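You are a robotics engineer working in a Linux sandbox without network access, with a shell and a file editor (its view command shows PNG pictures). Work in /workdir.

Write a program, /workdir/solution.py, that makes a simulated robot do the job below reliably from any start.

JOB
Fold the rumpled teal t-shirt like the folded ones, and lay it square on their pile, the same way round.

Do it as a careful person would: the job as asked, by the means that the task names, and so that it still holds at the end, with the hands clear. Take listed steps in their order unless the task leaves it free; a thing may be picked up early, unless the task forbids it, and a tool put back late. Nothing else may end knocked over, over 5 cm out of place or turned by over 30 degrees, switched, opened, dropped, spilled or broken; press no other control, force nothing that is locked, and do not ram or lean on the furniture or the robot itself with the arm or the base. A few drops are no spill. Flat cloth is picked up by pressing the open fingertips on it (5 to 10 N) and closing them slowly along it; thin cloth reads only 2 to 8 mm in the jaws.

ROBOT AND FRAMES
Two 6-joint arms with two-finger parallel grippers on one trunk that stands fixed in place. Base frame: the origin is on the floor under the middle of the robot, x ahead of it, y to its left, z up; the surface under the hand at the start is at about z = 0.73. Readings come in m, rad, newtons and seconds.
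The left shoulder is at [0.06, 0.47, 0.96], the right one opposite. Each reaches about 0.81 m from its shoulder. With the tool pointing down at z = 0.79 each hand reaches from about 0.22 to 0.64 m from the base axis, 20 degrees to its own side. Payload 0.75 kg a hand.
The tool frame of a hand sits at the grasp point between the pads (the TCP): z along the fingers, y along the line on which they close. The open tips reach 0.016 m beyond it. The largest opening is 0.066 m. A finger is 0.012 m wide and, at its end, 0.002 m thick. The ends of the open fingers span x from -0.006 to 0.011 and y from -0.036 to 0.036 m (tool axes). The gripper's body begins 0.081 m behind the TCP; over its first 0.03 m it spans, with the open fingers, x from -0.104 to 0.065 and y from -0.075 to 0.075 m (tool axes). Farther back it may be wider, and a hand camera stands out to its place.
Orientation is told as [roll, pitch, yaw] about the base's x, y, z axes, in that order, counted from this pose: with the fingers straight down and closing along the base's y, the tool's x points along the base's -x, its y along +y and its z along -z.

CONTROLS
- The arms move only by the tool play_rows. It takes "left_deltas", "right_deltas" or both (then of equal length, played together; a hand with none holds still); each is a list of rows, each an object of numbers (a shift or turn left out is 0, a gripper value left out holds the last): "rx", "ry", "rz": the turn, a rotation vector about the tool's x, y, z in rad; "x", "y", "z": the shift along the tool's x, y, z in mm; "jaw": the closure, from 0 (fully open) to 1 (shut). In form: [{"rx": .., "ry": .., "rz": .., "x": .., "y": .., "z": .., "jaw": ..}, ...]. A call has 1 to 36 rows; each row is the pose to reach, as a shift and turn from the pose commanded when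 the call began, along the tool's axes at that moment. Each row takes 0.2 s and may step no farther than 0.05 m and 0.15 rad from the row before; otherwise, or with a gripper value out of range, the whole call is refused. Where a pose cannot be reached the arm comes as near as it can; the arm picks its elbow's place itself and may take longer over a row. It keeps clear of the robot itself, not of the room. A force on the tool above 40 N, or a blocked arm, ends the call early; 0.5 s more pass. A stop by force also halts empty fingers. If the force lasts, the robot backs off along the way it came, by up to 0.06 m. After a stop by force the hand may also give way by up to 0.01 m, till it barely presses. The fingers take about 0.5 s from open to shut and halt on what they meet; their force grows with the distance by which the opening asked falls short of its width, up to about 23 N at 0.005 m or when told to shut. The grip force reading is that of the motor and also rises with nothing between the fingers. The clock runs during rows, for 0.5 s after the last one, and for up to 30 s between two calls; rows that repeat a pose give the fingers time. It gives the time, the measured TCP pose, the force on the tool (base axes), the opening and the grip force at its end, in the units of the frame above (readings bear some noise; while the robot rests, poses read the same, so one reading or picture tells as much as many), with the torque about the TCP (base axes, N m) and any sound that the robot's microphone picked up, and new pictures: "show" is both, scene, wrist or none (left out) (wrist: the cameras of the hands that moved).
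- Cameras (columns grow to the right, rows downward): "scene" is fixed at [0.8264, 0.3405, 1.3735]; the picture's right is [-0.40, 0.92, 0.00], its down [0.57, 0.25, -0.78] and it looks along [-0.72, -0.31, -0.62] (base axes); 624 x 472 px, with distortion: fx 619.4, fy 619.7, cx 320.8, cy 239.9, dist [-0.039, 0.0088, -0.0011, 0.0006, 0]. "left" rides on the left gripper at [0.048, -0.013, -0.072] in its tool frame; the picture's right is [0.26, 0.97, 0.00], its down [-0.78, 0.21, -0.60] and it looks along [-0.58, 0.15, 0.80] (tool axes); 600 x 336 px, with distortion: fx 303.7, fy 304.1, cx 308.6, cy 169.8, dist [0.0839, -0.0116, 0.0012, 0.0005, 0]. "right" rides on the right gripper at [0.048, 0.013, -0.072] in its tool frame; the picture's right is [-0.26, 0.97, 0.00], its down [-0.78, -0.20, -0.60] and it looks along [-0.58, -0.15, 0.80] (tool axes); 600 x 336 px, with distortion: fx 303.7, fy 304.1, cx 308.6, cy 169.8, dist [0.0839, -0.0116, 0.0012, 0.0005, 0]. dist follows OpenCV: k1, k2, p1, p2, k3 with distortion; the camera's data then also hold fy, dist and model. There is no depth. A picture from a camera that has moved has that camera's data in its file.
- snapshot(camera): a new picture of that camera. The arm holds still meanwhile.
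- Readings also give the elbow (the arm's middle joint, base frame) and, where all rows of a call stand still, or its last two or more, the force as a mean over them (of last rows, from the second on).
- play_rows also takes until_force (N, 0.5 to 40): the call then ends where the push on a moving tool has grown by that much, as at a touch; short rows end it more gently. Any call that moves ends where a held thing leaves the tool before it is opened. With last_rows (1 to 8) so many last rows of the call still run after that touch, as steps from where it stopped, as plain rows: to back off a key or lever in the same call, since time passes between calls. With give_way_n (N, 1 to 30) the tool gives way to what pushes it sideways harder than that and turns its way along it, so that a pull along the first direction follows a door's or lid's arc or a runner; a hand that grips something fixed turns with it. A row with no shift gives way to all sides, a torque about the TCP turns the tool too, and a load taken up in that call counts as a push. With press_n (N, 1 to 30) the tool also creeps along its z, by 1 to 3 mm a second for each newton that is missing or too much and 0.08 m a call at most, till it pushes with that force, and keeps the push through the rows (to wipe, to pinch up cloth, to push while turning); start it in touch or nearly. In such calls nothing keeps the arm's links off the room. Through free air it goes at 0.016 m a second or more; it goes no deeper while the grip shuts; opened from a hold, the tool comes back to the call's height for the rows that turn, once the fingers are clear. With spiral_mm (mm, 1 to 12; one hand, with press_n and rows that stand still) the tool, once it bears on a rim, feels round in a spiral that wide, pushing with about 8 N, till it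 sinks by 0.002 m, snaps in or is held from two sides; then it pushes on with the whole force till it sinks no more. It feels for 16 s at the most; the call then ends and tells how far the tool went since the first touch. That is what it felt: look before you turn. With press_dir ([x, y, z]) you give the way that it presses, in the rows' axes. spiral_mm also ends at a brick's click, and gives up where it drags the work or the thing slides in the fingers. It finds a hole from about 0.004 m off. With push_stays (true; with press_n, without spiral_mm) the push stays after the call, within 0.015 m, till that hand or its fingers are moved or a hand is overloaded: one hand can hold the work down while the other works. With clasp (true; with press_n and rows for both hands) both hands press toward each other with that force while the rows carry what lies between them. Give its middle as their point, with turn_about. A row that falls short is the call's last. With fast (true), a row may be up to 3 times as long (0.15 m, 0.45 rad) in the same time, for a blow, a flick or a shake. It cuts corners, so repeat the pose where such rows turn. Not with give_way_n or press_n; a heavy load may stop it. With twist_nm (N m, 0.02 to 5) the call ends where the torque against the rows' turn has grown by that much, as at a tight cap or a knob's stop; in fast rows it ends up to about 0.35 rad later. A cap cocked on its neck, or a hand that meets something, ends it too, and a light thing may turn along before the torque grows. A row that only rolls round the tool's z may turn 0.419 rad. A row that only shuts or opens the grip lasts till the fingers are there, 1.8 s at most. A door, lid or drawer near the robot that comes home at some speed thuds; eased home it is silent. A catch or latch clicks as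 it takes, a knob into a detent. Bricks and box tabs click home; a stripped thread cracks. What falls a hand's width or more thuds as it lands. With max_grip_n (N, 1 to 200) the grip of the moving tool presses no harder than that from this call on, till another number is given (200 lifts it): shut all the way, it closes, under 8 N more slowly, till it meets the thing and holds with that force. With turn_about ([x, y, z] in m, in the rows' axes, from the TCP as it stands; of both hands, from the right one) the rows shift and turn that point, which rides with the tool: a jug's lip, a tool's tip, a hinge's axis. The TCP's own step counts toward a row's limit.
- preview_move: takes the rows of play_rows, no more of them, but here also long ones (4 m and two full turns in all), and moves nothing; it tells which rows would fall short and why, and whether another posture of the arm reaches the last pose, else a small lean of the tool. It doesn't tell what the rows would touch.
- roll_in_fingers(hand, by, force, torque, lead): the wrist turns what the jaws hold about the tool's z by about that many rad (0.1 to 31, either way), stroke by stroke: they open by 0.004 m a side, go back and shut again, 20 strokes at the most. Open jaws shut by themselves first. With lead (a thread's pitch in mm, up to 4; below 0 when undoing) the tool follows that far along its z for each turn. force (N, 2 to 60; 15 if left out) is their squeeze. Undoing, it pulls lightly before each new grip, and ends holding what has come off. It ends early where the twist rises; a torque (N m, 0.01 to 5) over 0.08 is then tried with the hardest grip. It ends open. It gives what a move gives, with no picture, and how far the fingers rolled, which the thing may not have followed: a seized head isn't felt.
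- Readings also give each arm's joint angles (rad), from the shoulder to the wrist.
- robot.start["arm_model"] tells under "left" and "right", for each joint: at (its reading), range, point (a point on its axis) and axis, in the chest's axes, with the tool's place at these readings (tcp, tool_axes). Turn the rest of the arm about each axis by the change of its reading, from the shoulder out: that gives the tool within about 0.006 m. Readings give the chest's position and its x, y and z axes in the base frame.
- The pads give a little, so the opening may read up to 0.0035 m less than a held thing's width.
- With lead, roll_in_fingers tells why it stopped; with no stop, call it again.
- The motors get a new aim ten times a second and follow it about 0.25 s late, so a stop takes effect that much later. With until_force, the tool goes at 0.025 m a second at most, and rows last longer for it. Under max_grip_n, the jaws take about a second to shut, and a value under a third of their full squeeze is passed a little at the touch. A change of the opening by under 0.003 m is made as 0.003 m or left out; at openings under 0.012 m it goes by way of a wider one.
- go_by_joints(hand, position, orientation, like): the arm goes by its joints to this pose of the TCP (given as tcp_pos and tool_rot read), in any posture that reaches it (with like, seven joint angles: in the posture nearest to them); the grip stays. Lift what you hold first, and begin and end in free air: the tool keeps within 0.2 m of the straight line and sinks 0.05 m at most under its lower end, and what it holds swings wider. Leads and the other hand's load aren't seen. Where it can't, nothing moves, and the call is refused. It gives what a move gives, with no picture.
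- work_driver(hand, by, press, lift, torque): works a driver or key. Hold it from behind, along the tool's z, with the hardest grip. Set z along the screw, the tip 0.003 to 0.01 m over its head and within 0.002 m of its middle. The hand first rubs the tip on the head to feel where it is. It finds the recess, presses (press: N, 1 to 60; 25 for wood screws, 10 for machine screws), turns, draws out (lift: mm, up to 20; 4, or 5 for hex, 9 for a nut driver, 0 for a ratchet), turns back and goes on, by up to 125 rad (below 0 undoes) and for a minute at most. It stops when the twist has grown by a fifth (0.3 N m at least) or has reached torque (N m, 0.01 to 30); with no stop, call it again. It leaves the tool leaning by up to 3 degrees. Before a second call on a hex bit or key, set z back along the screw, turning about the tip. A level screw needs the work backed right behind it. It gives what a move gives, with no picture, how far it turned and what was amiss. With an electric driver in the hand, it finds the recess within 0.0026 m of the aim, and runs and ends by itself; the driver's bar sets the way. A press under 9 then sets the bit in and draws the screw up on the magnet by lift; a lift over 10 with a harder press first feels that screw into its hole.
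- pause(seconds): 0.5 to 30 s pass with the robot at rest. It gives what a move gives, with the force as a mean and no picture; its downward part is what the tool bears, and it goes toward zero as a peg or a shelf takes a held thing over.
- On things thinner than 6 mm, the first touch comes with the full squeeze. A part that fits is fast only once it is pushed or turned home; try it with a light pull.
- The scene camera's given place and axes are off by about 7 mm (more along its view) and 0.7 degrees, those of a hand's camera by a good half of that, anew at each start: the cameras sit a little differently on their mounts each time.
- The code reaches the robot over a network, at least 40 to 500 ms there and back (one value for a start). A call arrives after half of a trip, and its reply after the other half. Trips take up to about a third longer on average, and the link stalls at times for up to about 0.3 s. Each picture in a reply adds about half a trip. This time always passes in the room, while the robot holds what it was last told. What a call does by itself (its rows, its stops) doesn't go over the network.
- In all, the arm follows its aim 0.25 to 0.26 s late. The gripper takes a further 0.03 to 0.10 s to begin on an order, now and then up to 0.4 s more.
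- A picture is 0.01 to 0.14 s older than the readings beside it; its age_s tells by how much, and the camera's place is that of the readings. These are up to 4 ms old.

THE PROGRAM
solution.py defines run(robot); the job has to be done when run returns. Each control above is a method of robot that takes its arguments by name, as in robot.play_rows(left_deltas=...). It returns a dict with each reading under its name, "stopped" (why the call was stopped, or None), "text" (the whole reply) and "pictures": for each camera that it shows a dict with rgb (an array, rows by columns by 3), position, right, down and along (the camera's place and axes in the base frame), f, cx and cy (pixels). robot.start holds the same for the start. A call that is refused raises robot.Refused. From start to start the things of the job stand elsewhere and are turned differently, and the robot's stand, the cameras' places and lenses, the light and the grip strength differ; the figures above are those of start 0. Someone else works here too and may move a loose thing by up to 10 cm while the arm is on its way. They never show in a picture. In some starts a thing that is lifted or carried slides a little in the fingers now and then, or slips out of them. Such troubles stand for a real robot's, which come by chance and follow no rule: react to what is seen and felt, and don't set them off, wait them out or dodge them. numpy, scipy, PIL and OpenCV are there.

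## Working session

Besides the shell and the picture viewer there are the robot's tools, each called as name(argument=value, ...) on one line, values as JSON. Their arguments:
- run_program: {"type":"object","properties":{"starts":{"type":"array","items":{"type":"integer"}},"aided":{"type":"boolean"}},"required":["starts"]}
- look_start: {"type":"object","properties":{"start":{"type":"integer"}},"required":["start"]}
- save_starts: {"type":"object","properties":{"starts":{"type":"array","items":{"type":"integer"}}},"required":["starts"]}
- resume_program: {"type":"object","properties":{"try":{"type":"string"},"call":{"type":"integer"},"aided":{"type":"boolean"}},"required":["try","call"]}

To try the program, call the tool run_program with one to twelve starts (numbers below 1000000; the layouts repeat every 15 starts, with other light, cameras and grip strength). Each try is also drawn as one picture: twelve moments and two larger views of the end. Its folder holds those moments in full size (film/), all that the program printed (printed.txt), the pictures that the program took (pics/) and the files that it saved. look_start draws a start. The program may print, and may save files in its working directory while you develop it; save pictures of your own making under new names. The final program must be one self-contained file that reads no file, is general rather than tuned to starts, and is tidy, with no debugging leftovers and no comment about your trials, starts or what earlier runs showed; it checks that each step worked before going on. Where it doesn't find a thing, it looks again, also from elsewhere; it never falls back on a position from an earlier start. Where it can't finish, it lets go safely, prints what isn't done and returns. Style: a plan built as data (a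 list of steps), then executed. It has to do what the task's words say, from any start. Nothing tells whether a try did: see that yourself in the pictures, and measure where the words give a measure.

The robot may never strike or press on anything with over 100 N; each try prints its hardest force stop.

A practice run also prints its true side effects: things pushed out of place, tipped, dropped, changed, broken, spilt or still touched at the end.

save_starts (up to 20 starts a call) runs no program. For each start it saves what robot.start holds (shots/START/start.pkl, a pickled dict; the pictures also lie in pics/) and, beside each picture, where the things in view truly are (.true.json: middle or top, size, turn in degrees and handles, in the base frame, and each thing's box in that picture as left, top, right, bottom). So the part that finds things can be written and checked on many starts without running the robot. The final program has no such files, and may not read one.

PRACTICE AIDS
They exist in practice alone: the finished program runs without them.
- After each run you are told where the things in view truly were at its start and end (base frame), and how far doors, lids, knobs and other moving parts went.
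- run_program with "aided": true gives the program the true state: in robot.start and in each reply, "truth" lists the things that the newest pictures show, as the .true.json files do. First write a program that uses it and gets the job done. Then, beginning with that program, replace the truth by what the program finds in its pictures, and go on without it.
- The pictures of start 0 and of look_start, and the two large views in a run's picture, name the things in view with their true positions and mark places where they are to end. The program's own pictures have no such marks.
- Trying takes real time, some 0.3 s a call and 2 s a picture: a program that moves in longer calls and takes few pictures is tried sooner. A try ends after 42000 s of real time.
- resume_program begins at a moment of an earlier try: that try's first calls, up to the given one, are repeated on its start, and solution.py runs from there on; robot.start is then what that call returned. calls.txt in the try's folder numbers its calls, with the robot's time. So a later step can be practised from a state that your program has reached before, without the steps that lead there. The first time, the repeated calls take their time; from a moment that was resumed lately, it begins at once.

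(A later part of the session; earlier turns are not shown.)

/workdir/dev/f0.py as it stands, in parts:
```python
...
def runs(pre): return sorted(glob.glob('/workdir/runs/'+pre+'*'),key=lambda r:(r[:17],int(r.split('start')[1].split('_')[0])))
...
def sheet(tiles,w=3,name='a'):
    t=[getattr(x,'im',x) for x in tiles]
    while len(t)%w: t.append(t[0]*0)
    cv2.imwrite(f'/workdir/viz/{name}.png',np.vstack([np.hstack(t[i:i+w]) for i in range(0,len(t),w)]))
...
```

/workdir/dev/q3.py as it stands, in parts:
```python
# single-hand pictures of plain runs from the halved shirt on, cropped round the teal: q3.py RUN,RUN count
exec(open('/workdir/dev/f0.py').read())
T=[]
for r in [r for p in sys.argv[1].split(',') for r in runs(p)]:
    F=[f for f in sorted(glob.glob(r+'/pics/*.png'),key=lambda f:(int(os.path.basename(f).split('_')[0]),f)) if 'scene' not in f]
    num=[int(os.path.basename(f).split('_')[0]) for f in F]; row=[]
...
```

View /workdir/viz/a.png

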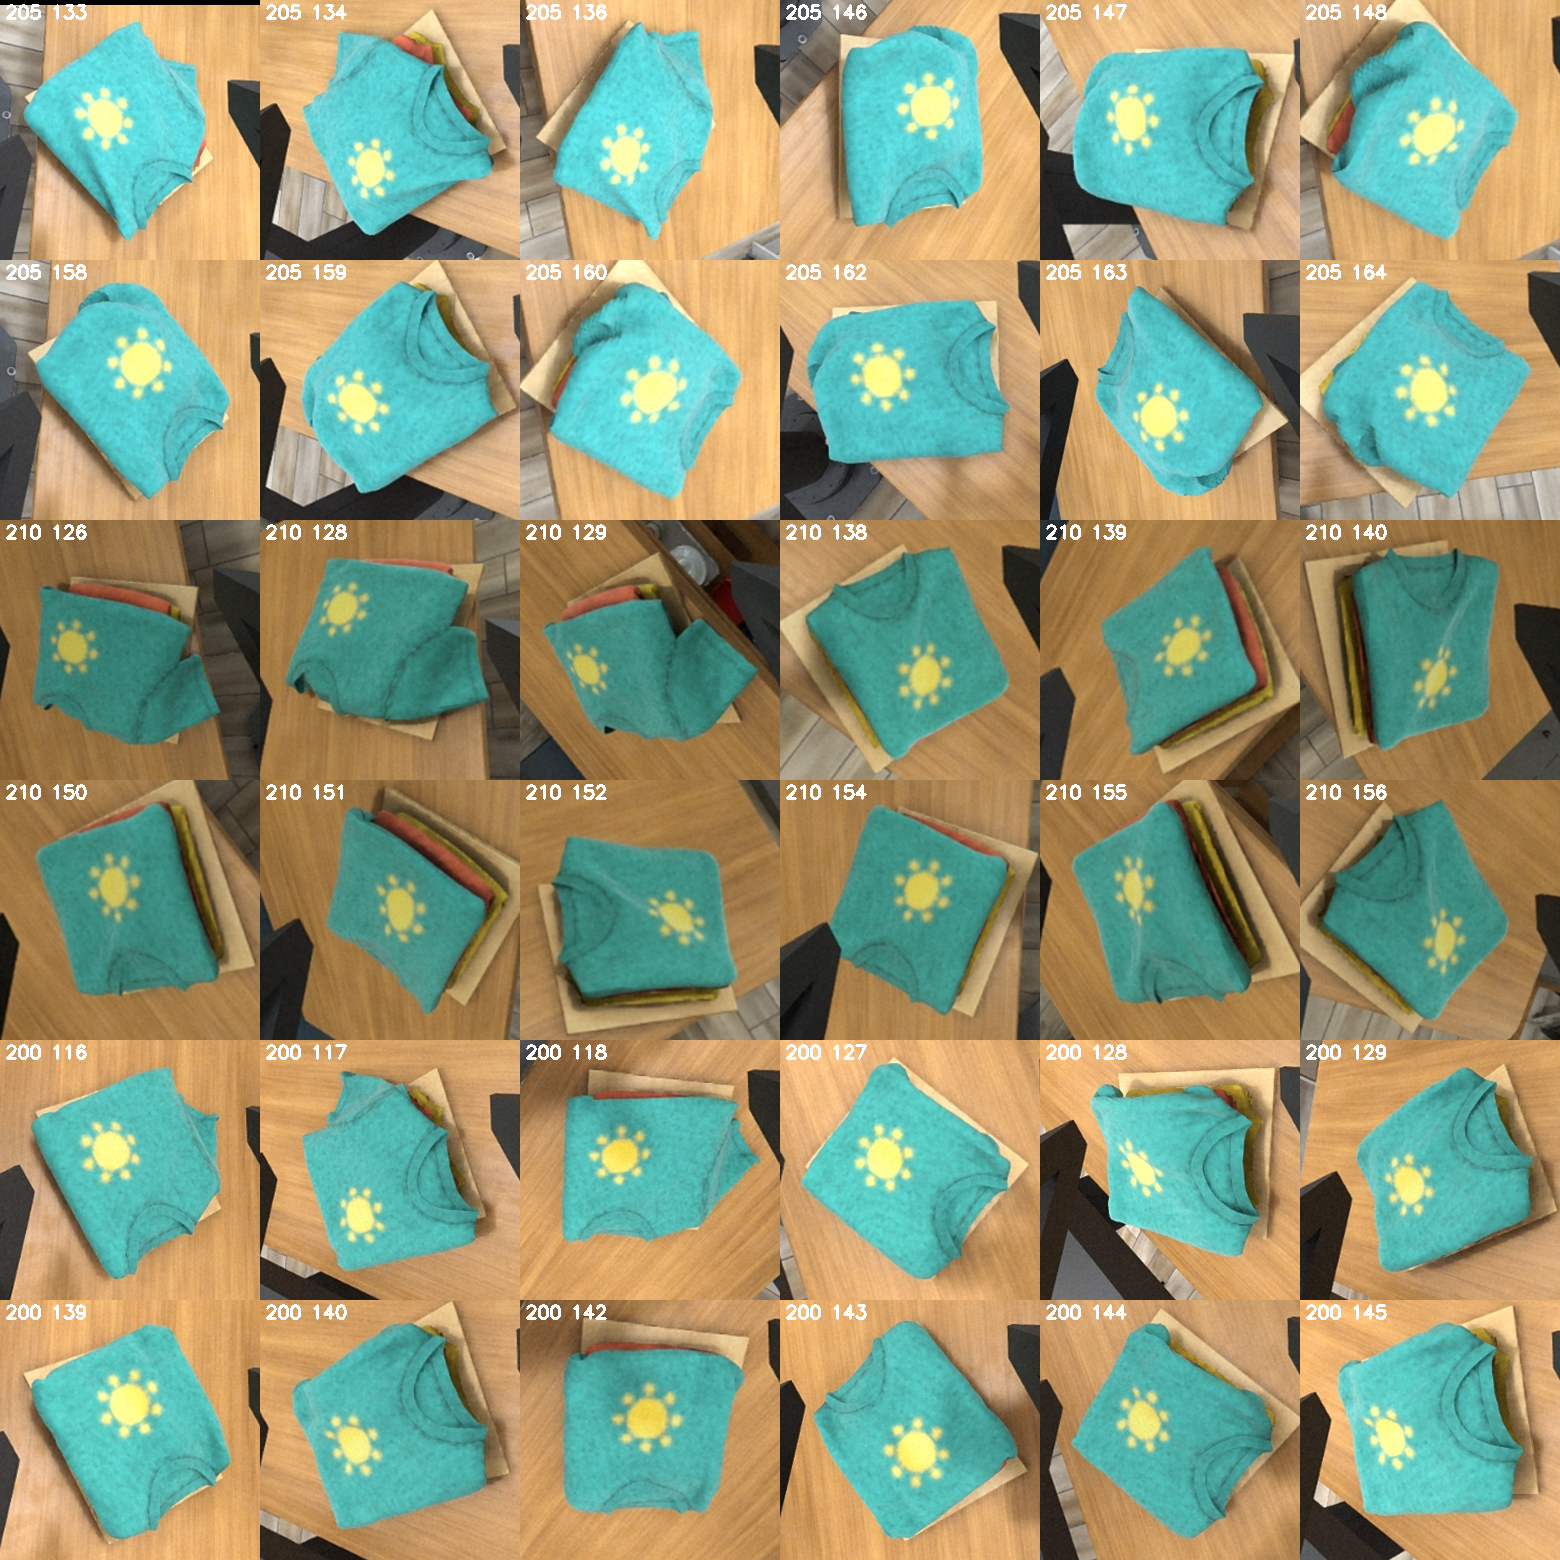

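```bash
cd /workdir; for d in runs/03[7-9]_* runs/04[0-7]_*; do [ -f $d/notes.txt ] || continue; n=$(grep -c '^stack' $d/notes.txt); t=$(grep -c '^tuck' $d/notes.txt); if [ $n -gt 1 -o $t -gt 1 ]; then echo "== $d"; grep -E '^(stack|tuck|pat|fetch|return)|fault|setback|DROP|FAULT|cost' $d/notes.txt | sed -n '/^stack/,$p' | sed -E 's/.*T ctr ([^ ]+) top ([^ ]+).*print/   ctr \1 top \2 print/' | cut -c1-130 | head -24; fi; done 2>&1 | head -190
```

```text
== runs/037_start137
stack
    cost 6.3+0.5 [0.37+0.08j 0.32-0.29j] [ 98. 139.]
tuck
    cost 0.4+0.0 [0.4 -0.18j 0.43-0.16j] [139. 139.]
return_pile
tuck
    cost 5265.2+0.0 [0.37-0.45j 0.36-0.43j] [-176. -176.]
  setback: the hands cannot do that from here
fetch
== runs/037_start139
stack
    cost 5.6+1.1 [0.41+0.13j 0.39-0.25j] [ 91. 166.]
tuck
    cost 0.5+0.0 [0.41-0.1j  0.42-0.08j] [166. 166.]
return_pile
tuck
    cost 9902.6+0.0 [0.76-0.32j 0.73-0.31j] [46. 46.]
  setback: the hands cannot do that from here
fetch
== runs/037_start149
stack
    cost 16.9+1.1 [0.37+0.06j 0.32-0.32j] [ 83. 136.]
tuck
    cost 0.7+0.0 [0.42-0.21j 0.44-0.19j] [136. 136.]
return_pile
return_pile
tuck
    cost 8321.0+0.0 [0.42-0.51j 0.41-0.49j] [-176. -176.]
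  setback: the hands cannot do that from here
fetch
== runs/039_start151
stack
    cost 4.9+0.5 [0.39+0.09j 0.35-0.28j] [116. 136.]
tuck
    cost 0.5+0.0 [0.45-0.16j 0.48-0.16j] [136. 136.]
return_pile
    cost 11.0+0.5 [0.36-0.28j 0.36-0.29j] [138. 136.]
tuck
    cost 0.5+0.0 [0.45-0.17j 0.46-0.14j] [136. 136.]
return_pile
== runs/039_start153
stack
    cost 1.1+0.3 [0.37+0.09j 0.29-0.26j] [ 93. 121.]
tuck
    cost 0.3+0.0 [0.42-0.18j 0.44-0.16j] [121. 121.]
stack
    cost 33.9+0.4 [0.28-0.25j 0.29-0.26j] [126. 121.]
  setback: a pinch came up empty
tuck
    cost 0.3+0.0 [0.42-0.18j 0.43-0.15j] [120. 121.]
return_pile
    cost 5.4+0.0 [0.32-0.24j 0.3 -0.25j] [121. 121.]
    cost 0.2+0.0 [0.39-0.19j 0.42-0.18j] [119. 122.]
return_pile
== runs/039_start154
stack
    cost 6.7+3.3 [0.38+0.13j 0.37-0.22j] [102. 169.]
tuck
    cost 2.8+0.0 [0.4 -0.07j 0.39-0.04j] [169. 169.]
return_pile
    cost 11.4+0.0 [0.38-0.15j 0.39-0.17j] [172. 172.]
    cost 0.1+0.0 [0.39-0.12j 0.38-0.12j] [146. 137.]
stack
    cost 22.9+4.5 [0.36-0.18j 0.37-0.22j] [167. 169.]
tuck
    cost 3.0+0.0 [0.39-0.07j 0.38-0.04j] [169. 169.]
return_pile
== runs/039_start155
stack
    cost 1.0+0.3 [0.38+0.09j 0.31-0.27j] [ 90. 123.]
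tuck
    cost 0.4+0.0 [0.44-0.18j 0.47-0.17j] [123. 123.]
return_pile
    cost 6.5+0.4 [0.33-0.26j 0.32-0.28j] [125. 123.]
tuck
    cost 0.5+0.0 [0.44-0.19j 0.47-0.17j] [123. 123.]
return_pile
== runs/039_start158
stack
    cost 5.6+1.0 [0.37+0.12j 0.38-0.26j] [113. 137.]
tuck
    cost 0.5+0.0 [0.48-0.13j 0.5 -0.12j] [137. 137.]
return_pile
    cost 5.2+1.6 [0.39-0.25j 0.39-0.27j] [139. 137.]
tuck
    cost 0.7+0.0 [0.49-0.14j 0.5 -0.12j] [137. 137.]
return_pile
  setback: the pile cannot be made out
fetch
== runs/039_start161
stack
    cost 5.9+0.5 [0.4 +0.1j  0.35-0.28j] [115. 136.]
tuck
    cost 0.4+0.0 [0.45-0.16j 0.47-0.15j] [136. 136.]
return_pile
    cost 5.5+0.5 [0.36-0.27j 0.36-0.28j] [133. 136.]
tuck
    cost 0.4+0.0 [0.45-0.16j 0.47-0.14j] [136. 136.]
return_pile
== runs/039_start163
stack
    cost 5.7+2.2 [0.37+0.12j 0.39-0.26j] [113. 140.]
tuck
    cost 0.5+0.0 [0.48-0.14j 0.5 -0.12j] [140. 140.]
return_pile
    cost 3.9+2.5 [0.41-0.24j 0.4 -0.27j] [139. 140.]
tuck
    cost 0.6+0.0 [0.49-0.14j 0.5 -0.12j] [140. 140.]
return_pile
== runs/047_start1080
stack
    cost 5.6+0.4 [0.42+0.14j 0.64-0.08j] [ 12. 118.]
   ctr 8-19j top 0.812 print 27-55j 4+40j -2-20j 26-15j 32+46j fault 40
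tuck
    cost 0.6+0.0 [0.51-0.14j 0.49-0.17j] [120. 120.]
  DROP left
  setback: the shirt slipped out
   ctr -17-40j top 0.835 print 9-62j -4-41j -15-13j 5+2j 16-26j fault 15
tuck
    cost 75.5+0.0 [0.54-0.18j 0.5 -0.2j ] [120. 120.]
  setback: the hands cannot do that from here
   ctr -17-40j top 0.835 print 10-61j -7-42j -18-15j 5-0j 16-28j fault 16
stack
    cost 1135.1+55.2 [0.65-0.14j 0.66-0.13j] [118. 118.]
  setback: the hands cannot do that from here
   ctr -17-40j top 0.835 print 11-60j -4-45j -18-16j 4+2j 18-27j fault 19
fetch
    cost 0.2+2.5 [0.55-0.13j 0.24+0.08j] [146. 146.]
fetch
fetch
    cost 0.0+20.0 [0.38-0.05j 0.36-0.04j] [153. 153.]
fetch
    cost 0.0+20.0 [0.36-0.04j 0.31-0.01j] [148. 148.]
    cost 1.5+5.2 [0.46-0.03j 0.33+0.14j] [176.  82.]
== runs/047_start1094
stack
    cost 14.9+1.4 [0.49+0.03j 0.46-0.26j] [81. 73.]
   ctr 3-16j top 0.813 print 11-43j 16+66j -11-28j 10-8j 37+85j fault 73
tuck
    cost 0.8+0.0 [0.32-0.21j 0.29-0.21j] [75. 74.]
   ctr -7+42j top 0.817 print 3+12j 6-9j -2+6j 7+16j 15+0j fault -6
pat
   ctr -8+42j top 0.81 print -3+48j 3+24j -12+40j -3+59j 12+43j fault 33
stack
    cost 109.9+1.2 [0.42-0.25j 0.49-0.25j] [67. 75.]
  setback: the hands cannot do that from here
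   ctr -8+42j top 0.81 print -4+49j 9+19j -15+37j -7+68j 17+50j fault 42
fetch
    cost 0.0+2.6 [0.4 -0.23j 0.31+0.11j] [104. 104.]
fetch
```

run_program(starts=[212,213,214,220,225,229,232,235,239,240,246,253])

```text
start 212: the program ran to its end; ended at 622 s after 165 calls; force stops 0; side effects: none; picture: runs/049_start212/film.png
truly, at the start (base frame, m): small teal t-shirt middle [0.329, -0.015, 0.762], its own corners (two of the hem, then the upper outer ends) [[0.251, -0.007, 0.731], [0.323, -0.011, 0.731], [0.362, -0.121, 0.731], [0.288, 0.07, 0.731]], the middle of its top edge [0.408, -0.051, 0.735], 21% lying open
truly, at the end (base frame, m): small teal t-shirt middle [0.361, -0.516, 0.791], its own corners (two of the hem, then the upper outer ends) [[0.437, -0.479, 0.781], [0.439, -0.546, 0.787], [0.404, -0.491, 0.781], [0.376, -0.482, 0.781]], the middle of its top edge [0.477, -0.494, 0.781], 31% lying open
shake it out until its hem shows
lay it flat and face up
fold it in half
draw the pile within reach of both hands
lay it on the pile with one side folded under
fold the other side under
pat it flat
slide the pile back to its place
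Done: the shirt lies folded on the pile.

start 213: the program ran to its end; ended at 530 s after 151 calls; force stops 0; side effects: none; picture: runs/049_start213/film.png
truly, at the start (base frame, m): small teal t-shirt middle [0.379, 0.023, 0.762], its own corners (two of the hem, then the upper outer ends) [[0.301, 0.007, 0.731], [0.371, 0.025, 0.731], [0.442, -0.068, 0.731], [0.313, 0.091, 0.731]], the middle of its top edge [0.465, 0.012, 0.735], 21% lying open; folded orange t-shirt middle [0.409, -0.518, 0.769], turned -89.0 degrees; folded yellow t-shirt middle [0.419, -0.514, 0.748], turned -91.0 degrees; linen board middle [0.414, -0.513, 0.734], turned -90.0 degrees
truly, at the end (base frame, m): small teal t-shirt middle [0.412, -0.527, 0.792], its own corners (two of the hem, then the upper outer ends) [[0.501, -0.493, 0.781], [0.502, -0.537, 0.781], [0.418, -0.5, 0.787], [0.427, -0.479, 0.78]], the middle of its top edge [0.527, -0.528, 0.783], 29% lying open
truly, parts that move: coffee mill drawer slides from 0 (shut) to 70 (open) mm: -0 at the start, -0 to -0 on the way, -0 at the end
shake it out until its hem shows
lay it flat and face up
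fold it in half
draw the pile within reach of both hands
lay it on the pile with one side folded under
fold the other side under
pat it flat
slide the pile back to its place
Done: the shirt lies folded on the pile.

start 214: the program ran to its end; ended at 760 s after 211 calls; force stops 1, the hardest at 40 N; side effects: none; picture: runs/049_start214/film.png
truly, at the start (base frame, m): small teal t-shirt middle [0.448, -0.013, 0.762], its own corners (two of the hem, then the upper outer ends) [[0.386, -0.063, 0.731], [0.441, -0.014, 0.731], [0.546, -0.064, 0.731], [0.359, 0.017, 0.731]], the middle of its top edge [0.529, 0.017, 0.735], 21% lying open
truly, at the end (base frame, m): small teal t-shirt middle [0.779, -0.366, 0.794], its own corners (two of the hem, then the upper outer ends) [[0.783, -0.327, 0.781], [0.85, -0.345, 0.786], [0.791, -0.343, 0.786], [0.804, -0.316, 0.781]], the middle of its top edge [0.863, -0.277, 0.781], 31% lying open
truly, parts that move: coffee mill drawer slides from 0 (shut) to 70 (open) mm: -0 at the start, -0 to -0 on the way, -0 at the end; pepper mill crank turns from 0 (shut) to 360 (open) degrees: 0 at the start, 0 to 0 on the way, 0 at the end
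shake it out until its hem shows
lay it flat and face up
fold it in half
draw the pile within reach of both hands
lay it on the pile with one side folded under
fold the other side under
pat it flat
slide the pile back to its place
Done: the shirt lies folded on the pile.

start 220: the program ran to its end; ended at 689 s after 172 calls; force stops 1, the hardest at 44 N; side effects: none; picture: runs/049_start220/film.png
truly, at the start (base frame, m): small teal t-shirt middle [0.431, 0.09, 0.762], its own corners (two of the hem, then the upper outer ends) [[0.356, 0.118, 0.731], [0.426, 0.096, 0.731], [0.436, -0.02, 0.731], [0.412, 0.183, 0.731]], the middle of its top edge [0.498, 0.036, 0.735], 21% lying open; folded orange t-shirt middle [0.479, -0.411, 0.769], turned -93.0 degrees; folded yellow t-shirt middle [0.489, -0.411, 0.748], turned -95.0 degrees; linen board middle [0.484, -0.407, 0.734], turned -94.0 degrees
truly, at the end (base frame, m): small teal t-shirt middle [0.464, -0.424, 0.794], its own corners (two of the hem, then the upper outer ends) [[0.431, -0.351, 0.781], [0.542, -0.451, 0.785], [0.473, -0.423, 0.802], [0.522, -0.392, 0.781]], the middle of its top edge [0.592, -0.416, 0.781], 31% lying open
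truly, parts that move: coffee mill drawer slides from 0 (shut) to 70 (open) mm: -0 at the start, -0 to -0 on the way, -0 at the end
shake it out until its hem shows
lay it flat and face up
fold it in half
draw the pile within reach of both hands
lay it on the pile with one side folded under
fold the other side under
pat it flat
slide the pile back to its place
Done: the shirt lies folded on the pile.

start 225: the program ran to its end; ended at 577 s after 159 calls; force stops 0; side effects: none; picture: runs/049_start225/film.png
truly, at the start (base frame, m): small teal t-shirt middle [0.417, 0.136, 0.762], its own corners (two of the hem, then the upper outer ends) [[0.346, 0.1, 0.731], [0.409, 0.137, 0.731], [0.502, 0.066, 0.731], [0.335, 0.184, 0.731]], the middle of its top edge [0.503, 0.15, 0.735], 20% lying open
truly, at the end (base frame, m): small teal t-shirt middle [0.775, -0.257, 0.794], its own corners (two of the hem, then the upper outer ends) [[0.737, -0.189, 0.781], [0.85, -0.202, 0.781], [0.767, -0.226, 0.787], [0.747, -0.195, 0.787]], the middle of its top edge [0.848, -0.175, 0.782], 28% lying open
truly, parts that move: coffee mill drawer slides from 0 (shut) to 70 (open) mm: -0 at the start, -0 to -0 on the way, -0 at the end
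shake it out until its hem shows
lay it flat and face up
fold it in half
draw the pile within reach of both hands
lay it on the pile with one side folded under
fold the other side under
pat it flat
slide the pile back to its place
Done: the shirt lies folded on the pile.

start 229: the program ran to its end; ended at 2626 s after 805 calls; force stops 0; side effects: pile board was pushed out of place; picture: runs/049_start229/film.png
truly, at the start (base frame, m): small teal t-shirt middle [0.448, -0.013, 0.762], its own corners (two of the hem, then the upper outer ends) [[0.386, -0.063, 0.731], [0.441, -0.014, 0.731], [0.546, -0.064, 0.731], [0.359, 0.017, 0.731]], the middle of its top edge [0.529, 0.017, 0.735], 21% lying open
truly, at the end (base frame, m): small teal t-shirt middle [0.305, -0.053, 0.747], its own corners (two of the hem, then the upper outer ends) [[0.303, -0.013, 0.735], [0.391, -0.07, 0.731], [0.465, -0.042, 0.738], [0.362, -0.08, 0.742]], the middle of its top edge [0.328, -0.027, 0.736], 26% lying open; pepper mill middle [0.523, 0.537, 0.96], turned 45.0 degrees
truly, parts that move: coffee mill drawer slides from 0 (shut) to 70 (open) mm: -0 at the start, -0 to -0 on the way, -0 at the end; pepper mill crank turns from 0 (shut) to 360 (open) degrees: 0 at the start, 0 to 0 on the way, 0 at the end
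shake it out until its hem shows
lay it flat and face up
fold it in half
draw the pile within reach of both hands
lay it on the pile with one side folded under
fold the other side under
pat it flat
slide the pile back to its place
bring the shirt within reach of both hands
bring the shirt within reach of both hands
bring the shirt within reach of both hands
bring the shirt within reach of both hands
bring the shirt within reach of both hands
bring the shirt within reach of both hands
bring the shirt within reach of both hands
bring the shirt within reach of both hands
bring the shirt within reach of both hands
bring the shirt within reach of both hands
bring the shirt within reach of both hands
bring the shirt within reach of both hands
bring the shirt within reach of both hands
bring the shirt within reach of both hands
bring the shirt within reach of both hands
bring the shirt within reach of both hands
bring the shirt within reach of both hands
bring the shirt within reach of both hands
bring the shirt within reach of both hands
bring the shirt within reach of both hands
bring the shirt within reach of both hands
bring the shirt within reach of both hands
bring the shirt within reach of both hands
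bring the shirt within reach of both hands
bring the shirt within reach of both hands
bring the shirt within reach of both hands
bring the shirt within reach of both hands
bring the shirt within reach of both hands
bring the shirt within reach of both hands
bring the shirt within reach of both hands
bring the shirt within reach of both hands
bring the shirt within reach of both hands
Not done: bring the shirt within reach of both hands; string it out if nothing else helped; shake it by other corners if the first pair did not help; shake it out until its hem shows; lay it flat and face up; fold it in half; draw the pile within reach of both hands; lay it on the pile with one side folded under; fold the other side under; pat it flat; slide the pile back to its place

start 232: the program ran to its end; ended at 694 s after 196 calls; force stops 0; side effects: none; picture: runs/049_start232/film.png
truly, at the start (base frame, m): small teal t-shirt middle [0.47, -0.016, 0.762], its own corners (two of the hem, then the upper outer ends) [[0.445, -0.091, 0.731], [0.464, -0.021, 0.731], [0.58, -0.005, 0.731], [0.378, -0.039, 0.731]], the middle of its top edge [0.521, 0.054, 0.735], 21% lying open
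truly, at the end (base frame, m): small teal t-shirt middle [0.785, -0.384, 0.794], its own corners (two of the hem, then the upper outer ends) [[0.83, -0.307, 0.783], [0.837, -0.411, 0.781], [0.858, -0.419, 0.781], [0.821, -0.384, 0.788]], the middle of its top edge [0.871, -0.304, 0.781], 29% lying open
truly, parts that move: coffee mill drawer slides from 0 (shut) to 70 (open) mm: -0 at the start, -0 to -0 on the way, -0 at the end; pepper mill crank turns from 0 (shut) to 360 (open) degrees: 0 at the start, 0 to 0 on the way, 0 at the end
shake it out until its hem shows
lay it flat and face up
lay it flat and face up
fold it in half
draw the pile within reach of both hands
lay it on the pile with one side folded under
fold the other side under
pat it flat
slide the pile back to its place
Done: the shirt lies folded on the pile.

start 235: the program ran to its end; ended at 535 s after 141 calls; force stops 0; side effects: none; picture: runs/049_start235/film.png
truly, at the start (base frame, m): small teal t-shirt middle [0.431, 0.09, 0.762], its own corners (two of the hem, then the upper outer ends) [[0.356, 0.118, 0.731], [0.426, 0.096, 0.731], [0.436, -0.02, 0.731], [0.412, 0.183, 0.731]], the middle of its top edge [0.498, 0.036, 0.735], 21% lying open; folded orange t-shirt middle [0.479, -0.411, 0.769], turned -93.0 degrees; folded yellow t-shirt middle [0.489, -0.411, 0.748], turned -95.0 degrees; linen board middle [0.484, -0.407, 0.734], turned -94.0 degrees
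truly, at the end (base frame, m): small teal t-shirt middle [0.468, -0.407, 0.791], its own corners (two of the hem, then the upper outer ends) [[0.551, -0.38, 0.781], [0.544, -0.438, 0.782], [0.48, -0.374, 0.78], [0.502, -0.384, 0.787]], the middle of its top edge [0.58, -0.416, 0.782], 31% lying open
shake it out until its hem shows
lay it flat and face up
fold it in half
draw the pile within reach of both hands
lay it on the pile with one side folded under
fold the other side under
pat it flat
slide the pile back to its place
Done: the shirt lies folded on the pile.

start 239: the program ran to its end; ended at 651 s after 168 calls; force stops 0; side effects: none; picture: runs/049_start239/film.png
truly, at the start (base frame, m): small teal t-shirt middle [0.448, -0.113, 0.762], its own corners (two of the hem, then the upper outer ends) [[0.377, -0.147, 0.731], [0.441, -0.112, 0.731], [0.532, -0.186, 0.731], [0.368, -0.063, 0.731]], the middle of its top edge [0.534, -0.102, 0.735], 21% lying open
truly, at the end (base frame, m): small teal t-shirt middle [0.416, -0.577, 0.793], its own corners (two of the hem, then the upper outer ends) [[0.402, -0.501, 0.783], [0.493, -0.588, 0.786], [0.441, -0.537, 0.786], [0.453, -0.523, 0.781]], the middle of its top edge [0.542, -0.565, 0.781], 31% lying open
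shake it out until its hem shows
lay it flat and face up
fold it in half
draw the pile within reach of both hands
lay it on the pile with one side folded under
fold the other side under
pat it flat
slide the pile back to its place
Done: the shirt lies folded on the pile.

start 240: the program ran to its end; ended at 734 s after 194 calls; force stops 0; side effects: none; picture: runs/049_start240/film.png
truly, at the start (base frame, m): small teal t-shirt middle [0.417, 0.136, 0.762], its own corners (two of the hem, then the upper outer ends) [[0.346, 0.1, 0.731], [0.409, 0.137, 0.731], [0.502, 0.066, 0.731], [0.335, 0.184, 0.731]], the middle of its top edge [0.503, 0.15, 0.735], 20% lying open
truly, at the end (base frame, m): small teal t-shirt middle [0.786, -0.237, 0.79], its own corners (two of the hem, then the upper outer ends) [[0.803, -0.15, 0.788], [0.863, -0.212, 0.787], [0.815, -0.212, 0.784], [0.786, -0.196, 0.785]], the middle of its top edge [0.866, -0.147, 0.779], 33% lying open
truly, parts that move: coffee mill drawer slides from 0 (shut) to 70 (open) mm: -0 at the start, -0 to -0 on the way, -0 at the end
shake it out until its hem shows
lay it flat and face up
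fold it in half
draw the pile within reach of both hands
lay it on the pile with one side folded under
fold the other side under
pat it flat
slide the pile back to its place
Done: the shirt lies folded on the pile.

start 246: the program ran to its end; ended at 634 s after 169 calls; force stops 0; side effects: none; picture: runs/049_start246/film.png
truly, at the start (base frame, m): small teal t-shirt middle [0.402, 0.015, 0.762], its own corners (two of the hem, then the upper outer ends) [[0.325, 0.035, 0.731], [0.396, 0.02, 0.731], [0.419, -0.094, 0.731], [0.373, 0.105, 0.731]], the middle of its top edge [0.475, -0.032, 0.735], 21% lying open
truly, at the end (base frame, m): small teal t-shirt middle [0.378, -0.528, 0.794], its own corners (two of the hem, then the upper outer ends) [[0.359, -0.43, 0.781], [0.454, -0.561, 0.793], [0.381, -0.498, 0.79], [0.428, -0.49, 0.782]], the middle of its top edge [0.5, -0.531, 0.781], 30% lying open
truly, parts that move: coffee mill drawer slides from 0 (shut) to 70 (open) mm: -0 at the start, -0 to -0 on the way, -0 at the end
shake it out until its hem shows
lay it flat and face up
fold it in half
draw the pile within reach of both hands
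lay it on the pile with one side folded under
fold the other side under
pat it flat
slide the pile back to its place
Done: the shirt lies folded on the pile.

start 253: the program ran to its end; ended at 619 s after 160 calls; force stops 0; side effects: none; picture: runs/049_start253/film.png
truly, at the start (base frame, m): small teal t-shirt middle [0.343, 0.196, 0.762], its own corners (two of the hem, then the upper outer ends) [[0.263, 0.198, 0.731], [0.336, 0.2, 0.731], [0.384, 0.094, 0.731], [0.294, 0.277, 0.731]], the middle of its top edge [0.425, 0.167, 0.735], 21% lying open; folded orange t-shirt middle [0.379, -0.308, 0.769], turned -90.0 degrees; folded yellow t-shirt middle [0.389, -0.305, 0.748], turned -93.0 degrees; linen board middle [0.384, -0.304, 0.734], turned -91.0 degrees
truly, at the end (base frame, m): small teal t-shirt middle [0.374, -0.309, 0.791], its own corners (two of the hem, then the upper outer ends) [[0.461, -0.263, 0.783], [0.462, -0.329, 0.781], [0.396, -0.281, 0.78], [0.402, -0.303, 0.786]], the middle of its top edge [0.486, -0.306, 0.783], 30% lying open; folded orange t-shirt middle [0.374, -0.308, 0.769], turned -85.0 degrees
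truly, parts that move: coffee mill drawer slides from 0 (shut) to 70 (open) mm: -0 at the start, -0 to -0 on the way, -0 at the end; pepper mill crank turns from 0 (shut) to 360 (open) degrees: 0 at the start, 0 to 0 on the way, 0 at the end
shake it out until its hem shows
lay it flat and face up
fold it in half
draw the pile within reach of both hands
lay it on the pile with one side folded under
fold the other side under
pat it flat
slide the pile back to its place
Done: the shirt lies folded on the pile.
```

View /workdir/runs/049_start229/film.png

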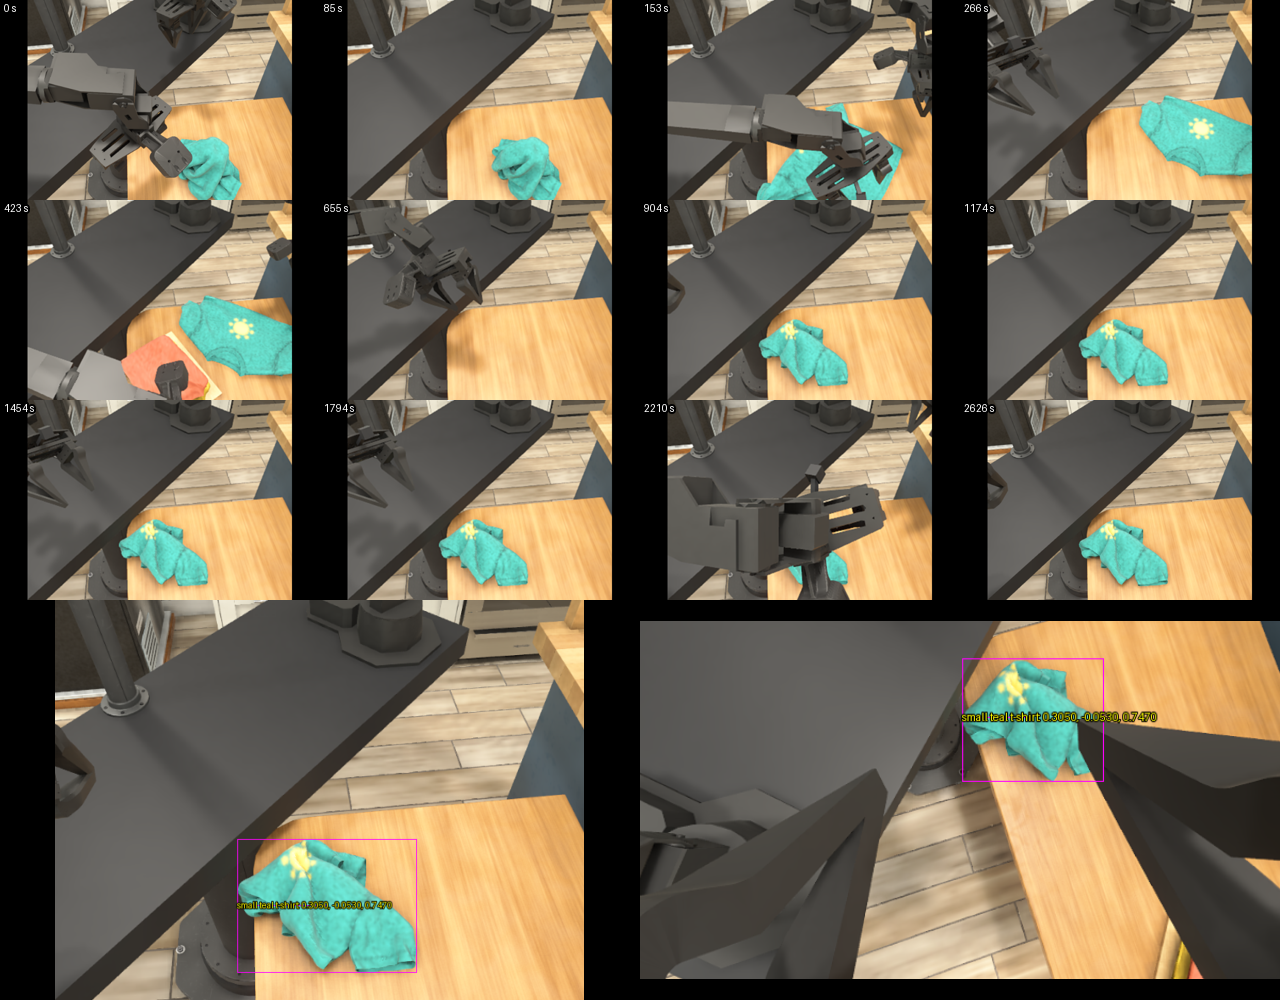

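```bash
cd /workdir; cat > dev/q4.py <<'EOF'
# raw pictures of a plain run: q4.py RUN first count [step] [scale]
exec(open('/workdir/dev/f0.py').read())
r=runs(sys.argv[1])[0]; F=[f for f in sorted(glob.glob(r+'/pics/*.png'),key=lambda f:(int(os.path.basename(f).split('_')[0]),f)) if 'scene' not in f and int(os.path.basename(f).split('_')[0])>=int(sys.argv[2])]
step=int(sys.argv[4]) if len(sys.argv)>4 else 1; s=float(sys.argv[5]) if len(sys.argv)>5 else 0.5; T=[]
for f in F[::step][:int(sys.argv[3])]:
    t=cv2.resize(cv2.imread(f),None,fx=s,fy=s,interpolation=cv2.INTER_AREA); cv2.putText(t,os.path.basename(f)[:-4],(5,16),0,0.5,(255,255,255),2); T.append(t)
sheet(T,int(1500/(600*s)))
EOF
python dev/q4.py 049_start229 130 45; ls runs/049_start229/pics | wc -l
```

```text
2192
```

View /workdir/viz/a.png

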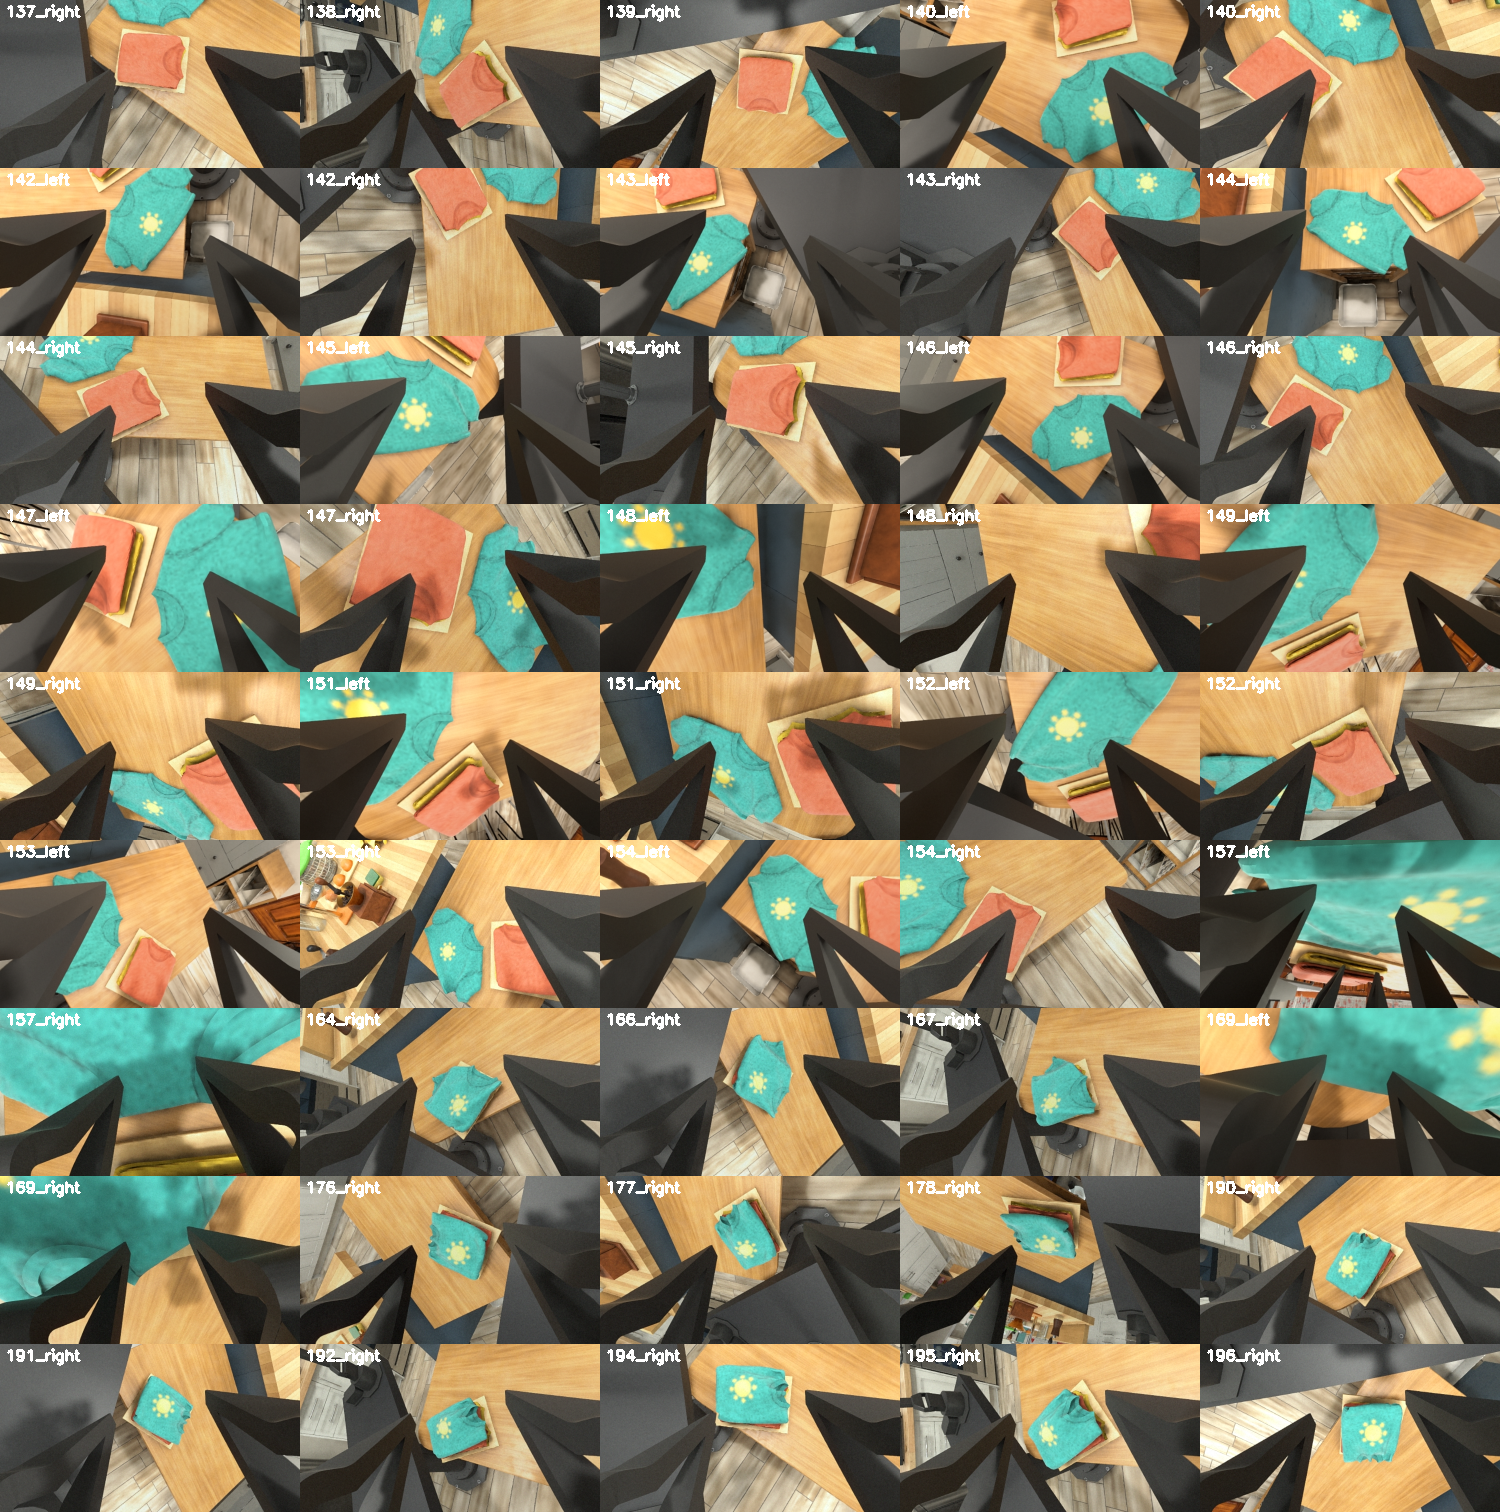

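```bash
cd /workdir; python dev/q4.py 049_start229 197 45
```

```text
(no output)
```

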